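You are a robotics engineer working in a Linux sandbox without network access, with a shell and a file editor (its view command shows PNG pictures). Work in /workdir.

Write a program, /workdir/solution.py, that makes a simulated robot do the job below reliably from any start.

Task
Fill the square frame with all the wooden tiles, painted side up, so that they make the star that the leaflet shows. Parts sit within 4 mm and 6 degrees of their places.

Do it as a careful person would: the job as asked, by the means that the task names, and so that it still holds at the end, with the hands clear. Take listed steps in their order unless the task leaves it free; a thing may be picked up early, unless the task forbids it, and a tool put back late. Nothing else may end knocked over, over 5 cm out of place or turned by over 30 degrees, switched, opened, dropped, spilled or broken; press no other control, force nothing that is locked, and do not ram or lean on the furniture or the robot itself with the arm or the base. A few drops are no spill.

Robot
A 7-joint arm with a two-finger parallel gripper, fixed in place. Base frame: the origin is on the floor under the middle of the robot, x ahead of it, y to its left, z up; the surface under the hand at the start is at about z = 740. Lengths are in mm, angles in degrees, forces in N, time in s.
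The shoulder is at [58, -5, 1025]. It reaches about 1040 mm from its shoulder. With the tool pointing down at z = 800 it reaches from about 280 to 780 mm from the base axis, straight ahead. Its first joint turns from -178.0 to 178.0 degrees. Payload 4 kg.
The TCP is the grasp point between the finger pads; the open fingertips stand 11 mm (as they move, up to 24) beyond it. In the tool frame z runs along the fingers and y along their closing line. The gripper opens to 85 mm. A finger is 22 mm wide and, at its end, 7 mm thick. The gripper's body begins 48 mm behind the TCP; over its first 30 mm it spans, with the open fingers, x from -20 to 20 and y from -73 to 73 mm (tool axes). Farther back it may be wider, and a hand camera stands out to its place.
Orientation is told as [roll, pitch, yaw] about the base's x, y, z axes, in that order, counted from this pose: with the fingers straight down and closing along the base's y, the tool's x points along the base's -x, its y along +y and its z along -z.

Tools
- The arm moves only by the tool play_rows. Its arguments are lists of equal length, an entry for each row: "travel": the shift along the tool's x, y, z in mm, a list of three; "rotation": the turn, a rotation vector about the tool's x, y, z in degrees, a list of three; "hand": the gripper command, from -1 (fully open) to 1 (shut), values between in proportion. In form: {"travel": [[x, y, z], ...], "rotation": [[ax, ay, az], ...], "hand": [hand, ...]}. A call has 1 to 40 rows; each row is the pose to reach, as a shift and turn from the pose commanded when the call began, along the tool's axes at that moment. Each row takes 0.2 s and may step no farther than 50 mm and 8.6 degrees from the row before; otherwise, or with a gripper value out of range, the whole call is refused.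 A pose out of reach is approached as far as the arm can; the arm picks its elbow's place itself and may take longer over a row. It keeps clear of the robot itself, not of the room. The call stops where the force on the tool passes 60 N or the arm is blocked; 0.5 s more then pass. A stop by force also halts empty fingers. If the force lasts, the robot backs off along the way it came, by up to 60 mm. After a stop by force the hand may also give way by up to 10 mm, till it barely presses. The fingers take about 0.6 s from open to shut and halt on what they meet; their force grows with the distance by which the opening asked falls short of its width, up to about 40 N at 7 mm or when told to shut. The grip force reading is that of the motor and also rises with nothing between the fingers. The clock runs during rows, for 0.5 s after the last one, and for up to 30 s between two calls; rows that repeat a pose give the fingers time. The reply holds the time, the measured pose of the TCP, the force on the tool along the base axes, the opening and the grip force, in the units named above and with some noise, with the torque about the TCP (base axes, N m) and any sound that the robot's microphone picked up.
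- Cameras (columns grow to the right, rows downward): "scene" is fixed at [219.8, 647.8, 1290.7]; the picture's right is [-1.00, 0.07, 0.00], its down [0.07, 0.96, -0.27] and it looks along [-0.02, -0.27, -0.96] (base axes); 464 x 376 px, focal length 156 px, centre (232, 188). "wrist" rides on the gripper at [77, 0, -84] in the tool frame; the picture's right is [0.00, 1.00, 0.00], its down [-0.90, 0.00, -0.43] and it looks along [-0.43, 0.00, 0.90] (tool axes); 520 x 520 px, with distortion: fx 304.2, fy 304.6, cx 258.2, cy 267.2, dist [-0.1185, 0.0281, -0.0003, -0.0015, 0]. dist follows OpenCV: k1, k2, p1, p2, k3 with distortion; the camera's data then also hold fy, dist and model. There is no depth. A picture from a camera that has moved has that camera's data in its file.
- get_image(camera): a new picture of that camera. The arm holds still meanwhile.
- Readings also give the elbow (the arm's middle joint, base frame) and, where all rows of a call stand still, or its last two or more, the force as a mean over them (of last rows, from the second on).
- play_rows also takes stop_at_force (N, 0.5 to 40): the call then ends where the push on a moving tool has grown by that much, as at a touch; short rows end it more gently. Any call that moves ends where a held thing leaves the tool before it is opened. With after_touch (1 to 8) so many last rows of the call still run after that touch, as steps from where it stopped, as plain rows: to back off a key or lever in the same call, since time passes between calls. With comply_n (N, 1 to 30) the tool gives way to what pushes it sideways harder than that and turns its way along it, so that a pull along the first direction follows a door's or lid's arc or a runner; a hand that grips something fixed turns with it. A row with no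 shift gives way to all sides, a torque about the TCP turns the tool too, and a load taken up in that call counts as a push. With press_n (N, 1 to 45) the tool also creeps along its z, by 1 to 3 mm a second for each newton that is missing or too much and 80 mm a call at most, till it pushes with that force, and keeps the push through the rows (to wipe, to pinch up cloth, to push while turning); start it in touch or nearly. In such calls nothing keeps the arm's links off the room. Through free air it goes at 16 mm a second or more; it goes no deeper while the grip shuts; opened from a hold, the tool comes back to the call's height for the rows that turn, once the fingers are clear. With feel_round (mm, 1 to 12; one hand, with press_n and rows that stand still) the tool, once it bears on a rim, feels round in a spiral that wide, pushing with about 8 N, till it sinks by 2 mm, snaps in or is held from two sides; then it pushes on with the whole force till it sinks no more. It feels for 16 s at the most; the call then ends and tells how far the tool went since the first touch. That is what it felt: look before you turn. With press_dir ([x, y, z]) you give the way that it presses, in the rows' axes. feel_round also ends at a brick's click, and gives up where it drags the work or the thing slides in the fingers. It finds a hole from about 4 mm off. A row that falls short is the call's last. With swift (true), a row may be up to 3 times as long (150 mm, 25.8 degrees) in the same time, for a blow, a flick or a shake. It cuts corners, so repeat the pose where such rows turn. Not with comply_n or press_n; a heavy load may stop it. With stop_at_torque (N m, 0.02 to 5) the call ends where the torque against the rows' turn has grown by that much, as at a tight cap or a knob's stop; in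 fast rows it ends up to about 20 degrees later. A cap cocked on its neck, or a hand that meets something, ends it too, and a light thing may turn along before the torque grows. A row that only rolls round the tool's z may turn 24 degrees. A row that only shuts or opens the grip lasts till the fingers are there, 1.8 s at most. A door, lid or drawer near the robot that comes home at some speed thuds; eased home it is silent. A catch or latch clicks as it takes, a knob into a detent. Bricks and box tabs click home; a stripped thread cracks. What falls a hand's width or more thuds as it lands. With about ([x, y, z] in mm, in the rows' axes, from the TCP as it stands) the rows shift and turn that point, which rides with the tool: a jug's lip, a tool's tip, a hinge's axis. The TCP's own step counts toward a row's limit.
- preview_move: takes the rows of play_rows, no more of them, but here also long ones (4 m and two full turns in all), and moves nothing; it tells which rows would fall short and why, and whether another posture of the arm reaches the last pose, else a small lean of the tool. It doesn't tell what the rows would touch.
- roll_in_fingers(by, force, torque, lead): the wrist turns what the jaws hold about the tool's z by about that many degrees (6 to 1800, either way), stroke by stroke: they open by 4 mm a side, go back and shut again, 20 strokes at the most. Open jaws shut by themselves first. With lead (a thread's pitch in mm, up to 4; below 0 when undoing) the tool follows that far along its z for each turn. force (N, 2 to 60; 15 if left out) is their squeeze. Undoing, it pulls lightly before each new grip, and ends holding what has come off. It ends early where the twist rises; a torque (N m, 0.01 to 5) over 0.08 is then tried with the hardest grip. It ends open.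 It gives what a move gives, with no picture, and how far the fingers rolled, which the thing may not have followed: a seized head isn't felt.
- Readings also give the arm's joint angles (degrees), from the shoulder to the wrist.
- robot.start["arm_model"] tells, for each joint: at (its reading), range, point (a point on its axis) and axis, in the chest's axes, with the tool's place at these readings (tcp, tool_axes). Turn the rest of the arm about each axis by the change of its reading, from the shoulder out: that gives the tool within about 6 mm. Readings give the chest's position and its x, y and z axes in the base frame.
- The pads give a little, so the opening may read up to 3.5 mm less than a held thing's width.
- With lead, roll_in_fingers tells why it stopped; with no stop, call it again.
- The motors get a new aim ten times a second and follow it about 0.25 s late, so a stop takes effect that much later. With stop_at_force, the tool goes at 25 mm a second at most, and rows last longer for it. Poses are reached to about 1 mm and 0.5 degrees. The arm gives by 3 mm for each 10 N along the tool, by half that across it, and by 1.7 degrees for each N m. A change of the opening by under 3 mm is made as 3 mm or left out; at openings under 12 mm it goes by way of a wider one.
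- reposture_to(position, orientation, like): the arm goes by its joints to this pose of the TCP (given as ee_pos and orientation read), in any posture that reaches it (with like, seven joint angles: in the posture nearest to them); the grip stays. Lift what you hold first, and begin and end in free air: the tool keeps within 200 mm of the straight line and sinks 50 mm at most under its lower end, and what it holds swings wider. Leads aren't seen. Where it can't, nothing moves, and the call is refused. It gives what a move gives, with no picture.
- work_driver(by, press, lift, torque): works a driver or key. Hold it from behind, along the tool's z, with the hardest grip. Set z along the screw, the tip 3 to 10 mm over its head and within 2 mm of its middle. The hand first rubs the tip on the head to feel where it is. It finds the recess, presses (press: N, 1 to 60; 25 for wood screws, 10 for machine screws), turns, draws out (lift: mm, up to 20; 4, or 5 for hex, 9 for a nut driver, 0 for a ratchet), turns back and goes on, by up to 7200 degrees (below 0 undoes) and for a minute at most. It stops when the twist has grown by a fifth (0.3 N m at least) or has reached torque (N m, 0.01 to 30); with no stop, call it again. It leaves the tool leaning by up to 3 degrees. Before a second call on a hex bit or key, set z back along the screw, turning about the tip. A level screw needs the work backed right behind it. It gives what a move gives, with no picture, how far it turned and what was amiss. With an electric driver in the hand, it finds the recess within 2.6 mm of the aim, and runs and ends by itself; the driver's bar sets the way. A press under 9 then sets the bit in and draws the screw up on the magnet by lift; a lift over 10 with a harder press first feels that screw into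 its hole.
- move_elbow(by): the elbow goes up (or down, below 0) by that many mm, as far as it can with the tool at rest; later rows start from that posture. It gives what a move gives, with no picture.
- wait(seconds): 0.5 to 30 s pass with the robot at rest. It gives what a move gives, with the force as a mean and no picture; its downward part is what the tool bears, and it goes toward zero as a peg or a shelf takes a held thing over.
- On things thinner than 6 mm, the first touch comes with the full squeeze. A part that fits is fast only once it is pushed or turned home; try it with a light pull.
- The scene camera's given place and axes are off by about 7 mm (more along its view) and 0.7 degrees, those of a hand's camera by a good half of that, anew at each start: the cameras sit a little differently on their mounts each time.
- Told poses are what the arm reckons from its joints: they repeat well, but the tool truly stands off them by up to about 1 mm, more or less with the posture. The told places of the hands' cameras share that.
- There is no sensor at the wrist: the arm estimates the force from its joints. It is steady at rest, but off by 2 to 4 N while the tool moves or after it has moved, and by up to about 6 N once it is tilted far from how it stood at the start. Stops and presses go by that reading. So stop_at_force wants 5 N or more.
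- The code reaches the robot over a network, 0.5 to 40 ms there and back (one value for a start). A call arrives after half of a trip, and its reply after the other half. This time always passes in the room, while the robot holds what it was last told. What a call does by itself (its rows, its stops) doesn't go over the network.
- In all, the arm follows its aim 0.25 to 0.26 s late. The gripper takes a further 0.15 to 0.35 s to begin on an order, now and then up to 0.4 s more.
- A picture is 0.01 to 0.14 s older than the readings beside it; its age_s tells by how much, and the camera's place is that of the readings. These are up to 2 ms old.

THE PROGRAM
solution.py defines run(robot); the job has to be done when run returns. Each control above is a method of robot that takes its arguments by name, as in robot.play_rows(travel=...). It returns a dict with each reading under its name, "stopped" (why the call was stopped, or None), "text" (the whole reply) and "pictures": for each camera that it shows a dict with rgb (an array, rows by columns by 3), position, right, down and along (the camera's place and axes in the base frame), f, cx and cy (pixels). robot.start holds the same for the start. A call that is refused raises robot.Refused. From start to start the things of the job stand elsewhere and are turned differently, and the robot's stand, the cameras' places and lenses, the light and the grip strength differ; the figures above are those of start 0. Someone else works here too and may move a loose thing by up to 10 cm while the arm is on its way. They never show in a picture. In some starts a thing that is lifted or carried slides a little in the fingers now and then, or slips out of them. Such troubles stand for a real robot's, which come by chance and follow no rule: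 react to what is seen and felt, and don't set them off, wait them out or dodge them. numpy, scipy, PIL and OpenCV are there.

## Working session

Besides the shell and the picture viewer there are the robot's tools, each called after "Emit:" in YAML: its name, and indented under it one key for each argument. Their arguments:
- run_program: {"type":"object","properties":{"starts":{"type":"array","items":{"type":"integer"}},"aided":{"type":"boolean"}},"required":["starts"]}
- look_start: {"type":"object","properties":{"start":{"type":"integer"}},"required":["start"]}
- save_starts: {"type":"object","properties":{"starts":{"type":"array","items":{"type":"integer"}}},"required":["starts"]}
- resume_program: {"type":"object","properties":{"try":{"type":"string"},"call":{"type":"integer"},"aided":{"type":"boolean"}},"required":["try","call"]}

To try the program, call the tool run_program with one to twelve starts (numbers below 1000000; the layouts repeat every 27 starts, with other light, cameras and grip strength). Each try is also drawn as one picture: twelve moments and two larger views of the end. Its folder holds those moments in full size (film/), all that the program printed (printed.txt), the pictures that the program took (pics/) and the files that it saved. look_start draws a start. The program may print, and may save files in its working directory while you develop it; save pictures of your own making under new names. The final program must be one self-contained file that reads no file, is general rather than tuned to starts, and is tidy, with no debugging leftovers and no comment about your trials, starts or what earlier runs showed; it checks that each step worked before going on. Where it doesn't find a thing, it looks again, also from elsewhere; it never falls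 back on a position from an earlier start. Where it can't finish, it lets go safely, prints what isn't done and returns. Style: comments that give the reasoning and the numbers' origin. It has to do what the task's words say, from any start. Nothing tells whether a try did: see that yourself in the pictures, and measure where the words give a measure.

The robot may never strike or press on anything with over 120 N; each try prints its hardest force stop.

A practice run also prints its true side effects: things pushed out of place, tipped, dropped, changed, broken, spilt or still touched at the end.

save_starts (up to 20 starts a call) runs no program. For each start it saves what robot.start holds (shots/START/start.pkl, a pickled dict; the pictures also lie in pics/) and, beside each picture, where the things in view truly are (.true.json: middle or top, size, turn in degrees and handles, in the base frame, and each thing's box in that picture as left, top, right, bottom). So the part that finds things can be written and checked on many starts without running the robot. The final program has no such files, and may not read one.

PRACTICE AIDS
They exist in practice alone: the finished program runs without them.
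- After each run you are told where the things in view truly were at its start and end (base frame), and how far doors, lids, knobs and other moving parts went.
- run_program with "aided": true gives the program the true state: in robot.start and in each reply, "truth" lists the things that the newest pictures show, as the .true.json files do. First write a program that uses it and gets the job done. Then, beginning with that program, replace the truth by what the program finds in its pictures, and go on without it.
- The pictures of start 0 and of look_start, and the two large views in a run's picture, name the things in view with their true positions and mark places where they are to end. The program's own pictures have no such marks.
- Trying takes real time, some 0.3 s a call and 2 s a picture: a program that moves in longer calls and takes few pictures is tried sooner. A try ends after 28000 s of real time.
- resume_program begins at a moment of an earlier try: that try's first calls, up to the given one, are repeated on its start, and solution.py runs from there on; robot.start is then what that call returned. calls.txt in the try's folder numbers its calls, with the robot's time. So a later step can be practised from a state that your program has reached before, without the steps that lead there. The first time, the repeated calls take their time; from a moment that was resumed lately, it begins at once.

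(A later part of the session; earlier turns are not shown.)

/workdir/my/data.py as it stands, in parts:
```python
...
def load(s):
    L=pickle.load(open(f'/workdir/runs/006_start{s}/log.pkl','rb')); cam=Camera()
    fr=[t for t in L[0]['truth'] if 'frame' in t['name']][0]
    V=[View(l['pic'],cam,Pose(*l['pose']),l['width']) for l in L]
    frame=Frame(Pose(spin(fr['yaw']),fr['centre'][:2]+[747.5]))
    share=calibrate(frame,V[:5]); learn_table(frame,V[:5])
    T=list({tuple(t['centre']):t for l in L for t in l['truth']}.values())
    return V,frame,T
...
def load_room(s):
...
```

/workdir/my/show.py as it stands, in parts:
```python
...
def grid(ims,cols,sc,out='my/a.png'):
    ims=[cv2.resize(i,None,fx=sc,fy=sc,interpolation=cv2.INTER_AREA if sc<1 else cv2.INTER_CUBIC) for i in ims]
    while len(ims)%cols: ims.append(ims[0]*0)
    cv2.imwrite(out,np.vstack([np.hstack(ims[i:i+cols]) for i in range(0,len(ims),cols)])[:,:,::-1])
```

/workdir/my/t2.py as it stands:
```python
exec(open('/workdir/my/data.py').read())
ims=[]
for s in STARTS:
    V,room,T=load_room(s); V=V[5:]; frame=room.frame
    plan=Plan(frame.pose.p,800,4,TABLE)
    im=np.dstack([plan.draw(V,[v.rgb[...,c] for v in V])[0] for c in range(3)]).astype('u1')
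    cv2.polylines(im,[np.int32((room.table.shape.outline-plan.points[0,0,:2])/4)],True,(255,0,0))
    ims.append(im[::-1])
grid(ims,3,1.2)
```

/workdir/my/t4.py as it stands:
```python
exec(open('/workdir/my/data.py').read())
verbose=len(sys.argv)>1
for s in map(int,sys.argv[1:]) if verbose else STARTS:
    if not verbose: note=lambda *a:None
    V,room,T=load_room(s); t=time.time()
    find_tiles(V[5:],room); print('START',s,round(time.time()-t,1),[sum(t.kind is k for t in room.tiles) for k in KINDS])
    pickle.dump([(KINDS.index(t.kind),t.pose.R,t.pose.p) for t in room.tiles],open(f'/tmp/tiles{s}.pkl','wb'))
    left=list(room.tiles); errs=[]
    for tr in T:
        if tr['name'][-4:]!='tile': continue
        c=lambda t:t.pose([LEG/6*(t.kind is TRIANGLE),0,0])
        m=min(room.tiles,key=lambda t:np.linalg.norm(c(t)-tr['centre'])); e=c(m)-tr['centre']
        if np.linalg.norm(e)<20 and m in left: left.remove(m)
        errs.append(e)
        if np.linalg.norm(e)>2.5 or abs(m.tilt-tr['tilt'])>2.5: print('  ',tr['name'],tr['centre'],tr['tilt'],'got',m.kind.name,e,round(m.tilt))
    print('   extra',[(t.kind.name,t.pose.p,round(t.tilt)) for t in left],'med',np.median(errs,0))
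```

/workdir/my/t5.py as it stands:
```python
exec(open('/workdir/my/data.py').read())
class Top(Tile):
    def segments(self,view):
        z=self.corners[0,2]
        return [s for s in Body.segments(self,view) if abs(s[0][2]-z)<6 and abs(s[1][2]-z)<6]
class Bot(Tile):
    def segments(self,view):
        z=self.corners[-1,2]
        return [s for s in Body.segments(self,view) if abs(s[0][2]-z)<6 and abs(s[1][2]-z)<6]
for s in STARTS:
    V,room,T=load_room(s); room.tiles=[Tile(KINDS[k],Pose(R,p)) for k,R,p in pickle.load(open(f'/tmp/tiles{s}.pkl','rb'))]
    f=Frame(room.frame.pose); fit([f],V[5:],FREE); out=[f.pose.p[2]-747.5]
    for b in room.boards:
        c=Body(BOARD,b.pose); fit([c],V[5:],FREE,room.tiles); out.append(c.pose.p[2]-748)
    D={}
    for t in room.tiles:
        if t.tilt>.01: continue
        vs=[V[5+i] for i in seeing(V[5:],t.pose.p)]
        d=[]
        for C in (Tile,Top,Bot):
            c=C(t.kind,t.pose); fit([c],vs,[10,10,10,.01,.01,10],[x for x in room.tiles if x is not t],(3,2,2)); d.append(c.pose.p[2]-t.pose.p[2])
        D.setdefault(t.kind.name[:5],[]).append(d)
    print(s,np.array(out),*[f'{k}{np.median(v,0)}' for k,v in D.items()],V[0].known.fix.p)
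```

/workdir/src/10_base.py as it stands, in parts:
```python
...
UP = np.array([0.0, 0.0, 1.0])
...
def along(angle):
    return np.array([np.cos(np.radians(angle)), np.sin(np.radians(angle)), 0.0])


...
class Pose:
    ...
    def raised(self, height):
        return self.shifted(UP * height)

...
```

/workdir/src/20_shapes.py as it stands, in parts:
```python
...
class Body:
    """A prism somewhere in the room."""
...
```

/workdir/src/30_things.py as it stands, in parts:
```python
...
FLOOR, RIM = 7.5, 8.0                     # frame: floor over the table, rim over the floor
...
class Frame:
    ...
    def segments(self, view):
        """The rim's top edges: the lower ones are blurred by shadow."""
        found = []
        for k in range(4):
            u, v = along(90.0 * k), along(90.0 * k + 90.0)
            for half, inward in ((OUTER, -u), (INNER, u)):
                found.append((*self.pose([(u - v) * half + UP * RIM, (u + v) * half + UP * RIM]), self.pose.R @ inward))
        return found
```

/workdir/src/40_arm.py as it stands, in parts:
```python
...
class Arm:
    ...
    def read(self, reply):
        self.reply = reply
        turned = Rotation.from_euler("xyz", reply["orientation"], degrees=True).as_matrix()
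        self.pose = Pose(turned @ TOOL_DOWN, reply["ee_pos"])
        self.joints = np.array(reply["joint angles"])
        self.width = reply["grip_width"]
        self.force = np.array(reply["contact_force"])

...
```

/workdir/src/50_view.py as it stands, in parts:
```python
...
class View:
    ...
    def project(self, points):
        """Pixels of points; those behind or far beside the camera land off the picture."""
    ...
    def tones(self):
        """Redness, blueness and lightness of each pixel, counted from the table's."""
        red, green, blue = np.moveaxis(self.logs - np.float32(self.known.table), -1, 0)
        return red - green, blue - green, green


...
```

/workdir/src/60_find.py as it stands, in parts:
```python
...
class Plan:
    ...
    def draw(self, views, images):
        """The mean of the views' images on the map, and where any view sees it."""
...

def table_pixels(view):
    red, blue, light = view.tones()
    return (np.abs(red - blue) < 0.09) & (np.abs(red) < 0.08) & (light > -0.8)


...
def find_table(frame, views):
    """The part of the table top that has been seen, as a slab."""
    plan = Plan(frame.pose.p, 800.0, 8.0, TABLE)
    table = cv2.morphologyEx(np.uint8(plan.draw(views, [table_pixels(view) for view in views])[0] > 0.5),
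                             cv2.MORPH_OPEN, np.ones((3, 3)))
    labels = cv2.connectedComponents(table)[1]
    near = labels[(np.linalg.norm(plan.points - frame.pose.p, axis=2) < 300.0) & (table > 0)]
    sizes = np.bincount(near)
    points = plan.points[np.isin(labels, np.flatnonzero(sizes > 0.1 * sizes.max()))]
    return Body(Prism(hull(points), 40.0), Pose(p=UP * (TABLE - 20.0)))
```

```bash
cd /workdir; python3 - <<'E'
p='/workdir/src/30_things.py'; s=open(p).read()
s=s.replace('''        """The rim's top edges: the lower ones are blurred by shadow."""
        found = []''','''        """The rim's top edges, which show 2 mm below its top; the lower ones lie in shadow."""
        found, top = [], UP * (RIM - 2.0)''')
s=s.replace("(u - v) * half + UP * RIM, (u + v) * half + UP * RIM","(u - v) * half + top, (u + v) * half + top")
open(p,'w').write(s)
p='/workdir/src/60_find.py'; s=open(p).read()
s=s.replace('''def table_pixels(view):
    red, blue, light = view.tones()
    return (np.abs(red - blue) < 0.09) & (np.abs(red) < 0.08) & (light > -0.8)''','''def table_pixels(view, slack=0.09):
    red, blue, light = view.tones()
    return (np.abs(red - blue) < slack) & (np.abs(red) < 0.08) & (light > -0.8)''')
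s=s.replace('''    table = cv2.morphologyEx(np.uint8(plan.draw(views, [table_pixels(view) for view in views])[0] > 0.5),
                             cv2.MORPH_OPEN, np.ones((3, 3)))''','''    table = plan.draw(views, [table_pixels(view, 0.06) for view in views])[0]   # strict, as the walls are grey too
    table = cv2.morphologyEx(np.uint8(table > 0.5), cv2.MORPH_OPEN, np.ones((3, 3)))''')
open(p,'w').write(s)
E
rm /tmp/room*.pkl; python3 my/t4.py; python3 my/t5.py; python3 my/t2.py
cat > my/t6.py <<'E'
exec(open('/workdir/my/data.py').read())
ims=[]
for s in (27,42,50):
    V,room,T=load_room(s)
    for i in (1,2):
      v=V[i]; P=[Body(box(204,204,15.5),room.frame.pose.raised(.25)),Body(box(162,162,8),room.frame.pose.raised(4))]
      for k in (0,2):
        x,y=v.project(room.frame.pose(along(45+90*k)*130+UP*4))
        ims.append(cv2.getRectSubPix(draw(v,P[:1],4),(400,400),(x*4,y*4)))
grid(ims,4,1,'my/b.png')
E
python3 my/t6.py
```

```text
START 27 3.8 [4, 4, 4, 4]
   square tile [636.0, 295.0, 759.0] 23 got green square [ 0.24  0.36 -0.22] 26
   diamond tile [7.0, 597.0, 758.0] 43 got yellow diamond [-0.02 -1.24  0.39] 47
   diamond tile [454.0, 192.0, 769.0] 0 got red diamond [-0.17 -1.    1.46] 3
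   extra [('red diamond', array([421.2 , 347.98, 769.5 ]), 0)] med [ 0.09 -0.82 -0.  ]
START 31 4.0 [4, 4, 4, 4]
   extra [('red diamond', array([512.83, 306.75, 769.5 ]), 0)] med [-0.13  0.44  0.  ]
START 32 3.9 [4, 4, 4, 4]
   extra [('red diamond', array([429.3, 327.7, 769.5]), 0)] med [ 0.03 -0.72  0.  ]
START 37 3.6 [4, 4, 4, 4]
   extra [] med [0.03 0.34 0.02]
START 42 3.4 [4, 4, 4, 4]
   diamond tile [133.0, 820.0, 756.0] 90 got yellow diamond [-0.45  0.88 -0.31] 87
   extra [('red diamond', array([416.66, 340.09, 769.57]), 0)] med [-0.28  0.63  0.  ]
START 48 2.9 [3, 4, 4, 4]
   square tile [469.0, -241.0, 764.0] 0 got yellow diamond [72.03 10.45  2.5 ] 0
   extra [('red diamond', array([516.64, -47.93, 769.5 ]), 0)] med [0.43 1.14 0.  ]
START 49 3.0 [3, 3, 4, 4]
   square tile [22.0, 660.0, 764.0] 0 got red diamond [102.54  34.28   5.5 ] 0
   triangle tile [178.0, 496.0, 764.0] 0 got red diamond [68.43 60.19  5.5 ] 0
   extra [('red diamond', array([527.66, 303.51, 769.5 ]), 0)] med [ 0.15 -0.37  0.5 ]
START 50 3.0 [4, 4, 4, 4]
   square tile [249.0, 517.0, 764.0] 0 got green square [ 0.09 -0.67  3.24] 29
   extra [('red diamond', array([510.27, 278.6 , 769.5 ]), 0)] med [ 0.25  0.01 -0.  ]
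START 53 3.1 [4, 4, 4, 4]
   extra [('red diamond', array([450.  , 326.81, 769.5 ]), 0)] med [-0.81 -0.88  0.  ]
27 [-0.36 -0.6  -0.59] green[ 0.15 -0.16  4.11] red d[-0.49 -0.74  3.8 ] yello[-0.19 -0.15  3.07] white[0.78 0.52 2.53] [ 1.45 -4.42  5.  ]
31 [ 0.47 -0.74 -0.49 -6.05] green[ 0.02 -0.08  2.67] red d[ 0.43 -0.24  2.68] yello[0.56 0.11 3.32] white[0.54 0.36 0.14] [ 2.07 -0.08  1.19]
32 [-0.09 -0.66 -0.81] green[-0.48 -0.56  3.16] red d[-0.4  -0.58  3.08] yello[-0.5   0.12  2.41] white[ 0.04 -0.21  1.35] [-1.7   6.88 -4.67]
37 [ 0.1  -0.59 -0.69] green[ 0.06 -0.04  2.5 ] red d[ 0.39 -0.01  3.08] yello[ 0.12 -0.03  2.92] white[-0.41 -0.8   2.79] [-0.28  4.42  3.7 ]
42 [-0.27 -0.75 -0.71 24.96] green[-0.11 -0.22  2.63] red d[-0.44 -0.74  2.59] yello[-0.05 -0.34  2.83] white[ 0.04 -0.32  3.44] [ 0.77 -2.63 -9.57]
48 [ 0.29 -0.86 -0.89] green[ 0.21 -0.07  2.1 ] red d[ 0.03 -0.66  3.18] yello[0.22 0.32 2.51] white[-1.48 -1.57  1.21] [-1.2  -4.66 -0.09]
49 [-0.15 -0.44 -0.83] green[-0.46 -0.52  2.98] red d[-0.24 -0.27  3.19] yello[-0.25 -0.1   3.22] white[ 0.03 -0.21  1.66] [-4.18  0.16 -1.44]
50 [-0.15 -0.61 -0.77] green[-1.04 -0.45  1.65] red d[-0.6  -0.67  2.42] yello[-0.16 -0.31  2.99] white[ 0.12 -0.03  2.01] [-3.04 -2.12 -1.06]
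53 [-0.32 -0.71 -1.02] green[-0.57 -0.6   2.81] red d[-0.34 -0.59  3.14] yello[-0.5  -0.5   2.71] white[ 0.02 -0.07  1.22] [ 0.13 -4.41 -2.78]
```

View /workdir/my/b.png

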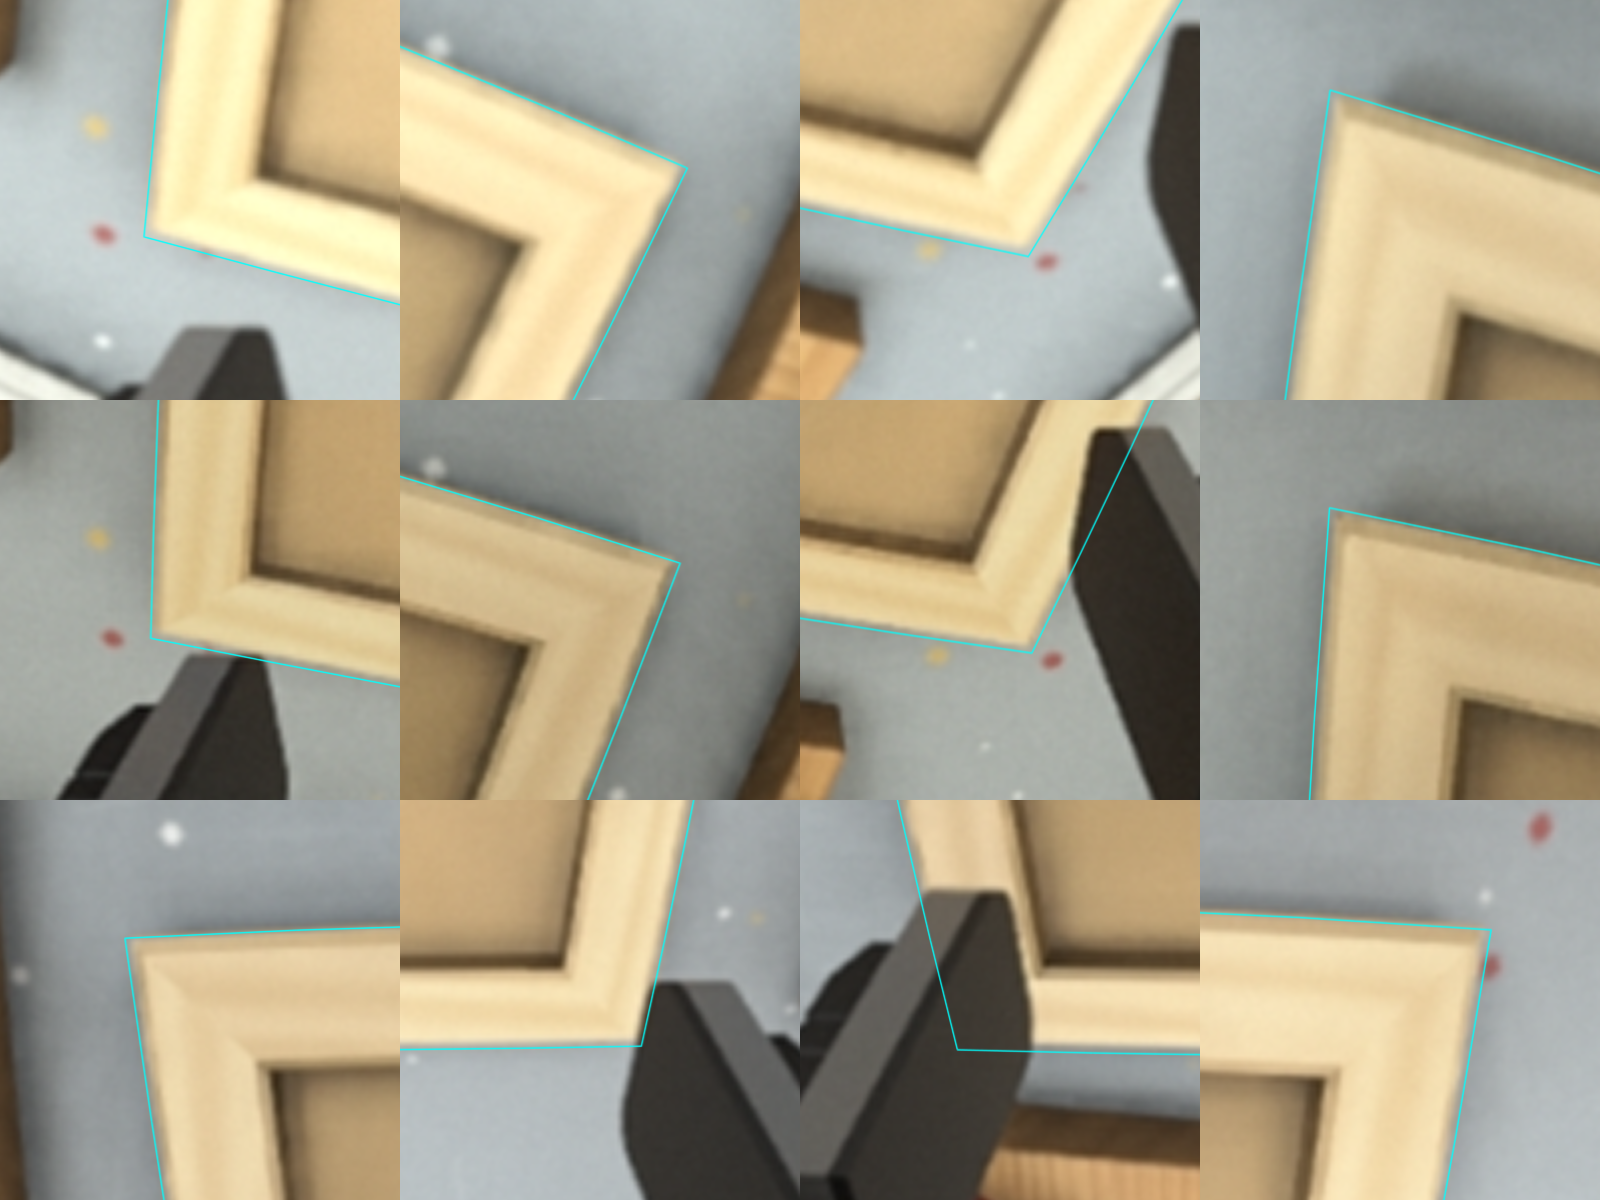

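View /workdir/my/a.png

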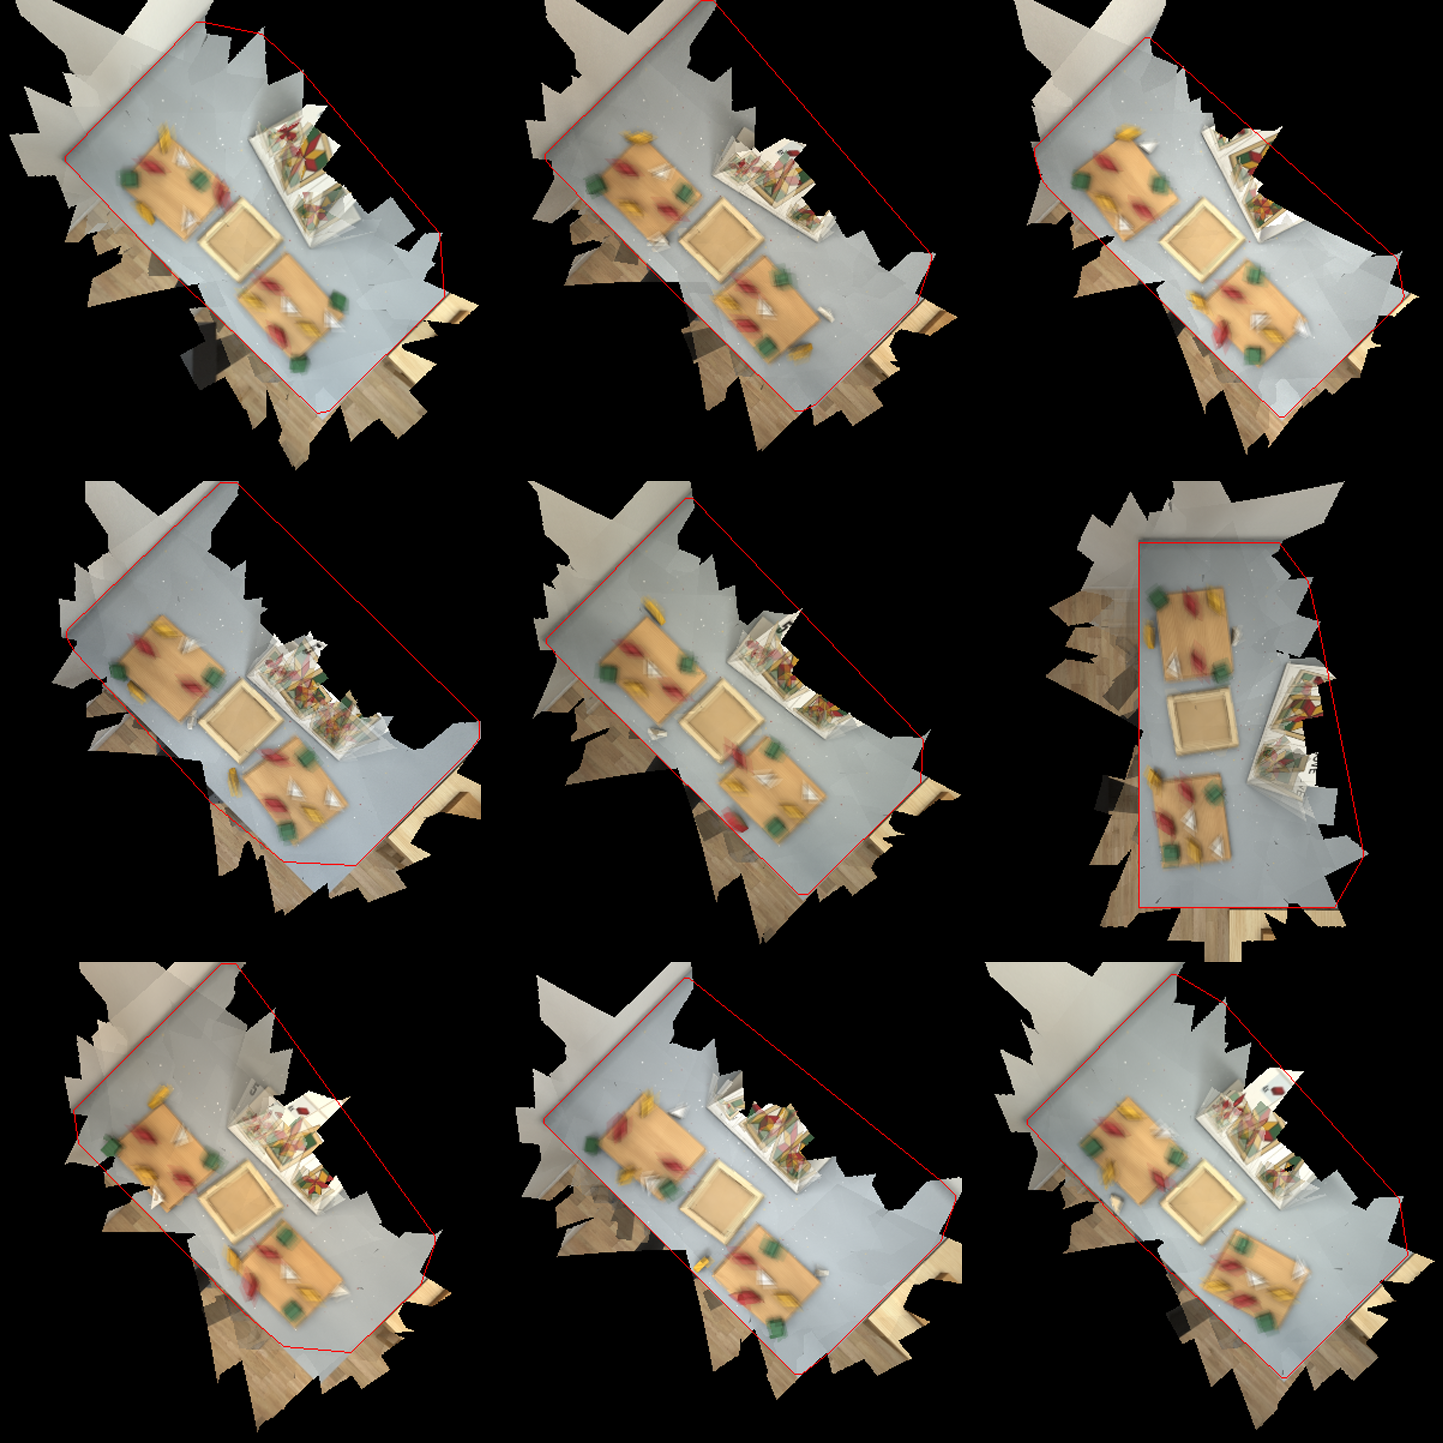

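```bash
cd /workdir; python3 my/t4.py 48 49 | grep -v "share 0.[89]"; rm /tmp/room31.pkl /tmp/room42.pkl;  python3 my/t4.py 31 42 | grep board
```

```text
tile? green square [ 466. -239.  762.] 3 1 share 0.48 area 1674 (array([ 468. , -238.2,  769.8]), 26)
START 48 3.0 [3, 4, 4, 4]
   square tile [469.0, -241.0, 764.0] 0 got yellow diamond [72.03 10.45  2.5 ] 0
   extra [('red diamond', array([516.64, -47.93, 769.5 ]), 0)] med [0.43 1.14 0.  ]
tile? white triangle [325. 649. 762.] 5 6 share 0.00 area 0 None
START 49 3.0 [3, 3, 4, 4]
   square tile [22.0, 660.0, 764.0] 0 got red diamond [102.54  34.28   5.5 ] 0
   triangle tile [178.0, 496.0, 764.0] 0 got red diamond [68.43 60.19  5.5 ] 0
   extra [('red diamond', array([527.66, 303.51, 769.5 ]), 0)] med [ 0.15 -0.37  0.5 ]
board? 1.22 0.79 [180.7 632.7 748. ] 135.4
board? 1.2 0.81 [573.5 237.3 748. ] 131.1
board? 0.9 0.48 [464.9 -56.8 748. ] 135.2
board? 1.26 0.85 [125.7 635.4 748. ] 135.1
board? 1.19 0.86 [521.5 239.7 748. ] 134.9
board? 1.02 0.45 [-95.6 432.5 748. ] 134.9
```

```bash
cd /workdir; df -h /workdir | tail -1; ls runs/007_start23 runs/007_start23/pics | head -30; cat runs/007_start23/calls.txt | head -8; python3 - <<'E'
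import pickle,numpy as np
for s in (27,37,48):
    L=pickle.load(open(f'/workdir/runs/006_start{s}/log.pkl','rb'))
    print(s); print(np.array([l['joints'] for l in L]).round().astype(int).T)
d=pickle.load(open('/workdir/shots/0/start.pkl','rb')); print(d['arm_model']); print(d.keys())
E
```

```text
/dev/vda        252G  1.7G   80G   3% /
runs/007_start23:
calls.txt
film
film.png
log.pkl
pics
printed.txt
solution.py

runs/007_start23/pics:
000_scene.json
000_scene.png
000_wrist.json
000_wrist.png
003_scene.json
003_scene.png
006_scene.json
006_scene.png
009_scene.json
009_scene.png
014_wrist.json
014_wrist.png
017_wrist.json
017_wrist.png
019_wrist.json
019_wrist.png
022_wrist.json
022_wrist.png
026_wrist.json
026_wrist.png
1 3.5 s play_rows
2 4.2 s play_rows
3 4.2 s get_image
4 7.4 s play_rows
5 8.1 s play_rows
6 8.1 s get_image
7 9.0 s play_rows
8 10.3 s play_rows
27
[[ 56  52  63  76  86  91 103  96  94  79  58  27  23  43  42  45]
 [ 31  44  44  43  50  56  57  52  54  53  38  36  41  34  38  47]
 [-17 -21   1  24  45  41  40  26   8 -15 -10 -18   3   2  26  52]
 [ 68  74  76  75  78  37  37  42  38  39  66  71  61  73  68  62]
 [  9  16  -1 -18 -36 -32 -35 -22  -7  12   6  11  -2  -1 -16 -35]
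 [ 83  65  60  66  67  94  79  79  75  85  76  74  78  73  77  85]
 [164 169  91  13 -64 -78 -78   9 113 175 166 173 112  91  12 -88]]
37
[[  48   70   58   64   69   78   94   86   87   84   67   45   24   40
    32   31]
 [  30   65   55   57   62   59   58   56   54   61   60   60   54   52
    57   59]
 [   9   72   27   46   60   58   56   46   29   67   72   73   33   34
    49   62]
 [  68   54   57   54   57   36   39   38   38   36   45   44   40   42
    38   41]
 [  -4  -59  -23  -38  -51  -48  -49  -39  -26  -56  -56  -59  -28  -26
   -40  -54]
 [  83   91   73   81   83   97   84   86   79   98  100   96   81   89
    90   88]
 [ 173 -152  103   19  -64  -74  -73   14  120 -162 -167 -158  121  101
    14  -91]]
48
[[  4  -6   5  17  31  45  56  48  47  33   4 -20 -22  -5  -5  -2]
 [ 40  49  44  39  41  45  54  52  56  53  38  38  44  34  40  48]
 [-56 -51 -28  -6  18  14  11  -4 -22 -33 -30 -26  -4  -6  19  45]
 [ 66  79  82  81  84  53  35  38  35  43  72  70  55  74  65  57]
 [ 32  39  22   4 -14 -10 -10   3  19  26  18  16   3   4 -12 -31]
 [ 89  70  59  60  57  82  83  86  84  89  75  75  81  73  78  86]
 [148 152  73  -3 -79 -84 -87  -1 103 169 157 169 108  87   8 -92]]
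{'at': [-22.75, 35.86, -54.5, 79.82, 29.06, 78.95, 148.04], 'range': [[-175.0, 175.0], [-126.0, 126.0], [-175.0, 175.0], [2.0, 145.0], [-175.0, 175.0], [-117.0, 117.0], [-175.0, 175.0]], 'point': [[60.0, 0.0, -128.4], [57.9, -5.0, 0.0], [169.1, -58.5, 170.5], [280.3, -101.1, 344.1], [451.4, 12.3, 307.2], [539.5, 67.5, 286.9], [539.4, 67.7, 119.4]], 'axis': [[0.0, 0.0, 1.0], [0.3867, 0.9222, 0.0], [-0.5402, 0.2265, -0.8105], [-0.384, 0.7906, 0.4769], [-0.8325, -0.5199, 0.1916], [-0.5296, 0.8482, 0.0002], [0.0001, -0.0001, 1.0]], 'slides': [False, False, False, False, False, False, False], 'tcp': [539.3, 67.7, -22.6], 'tool_axes': [[-1.0, -0.0004, 0.0001], [-0.0004, 1.0, 0.0001], [-0.0001, 0.0001, -1.0]]}
dict_keys(['stopped', 'text', 't', 'ee_pos', 'orientation', 'contact_force', 'wrist_torque', 'grip_width', 'grasp_force', 'joint angles', 'elbow', 'chest position', 'chest axes', 'pictures', 'arm_model'])
```

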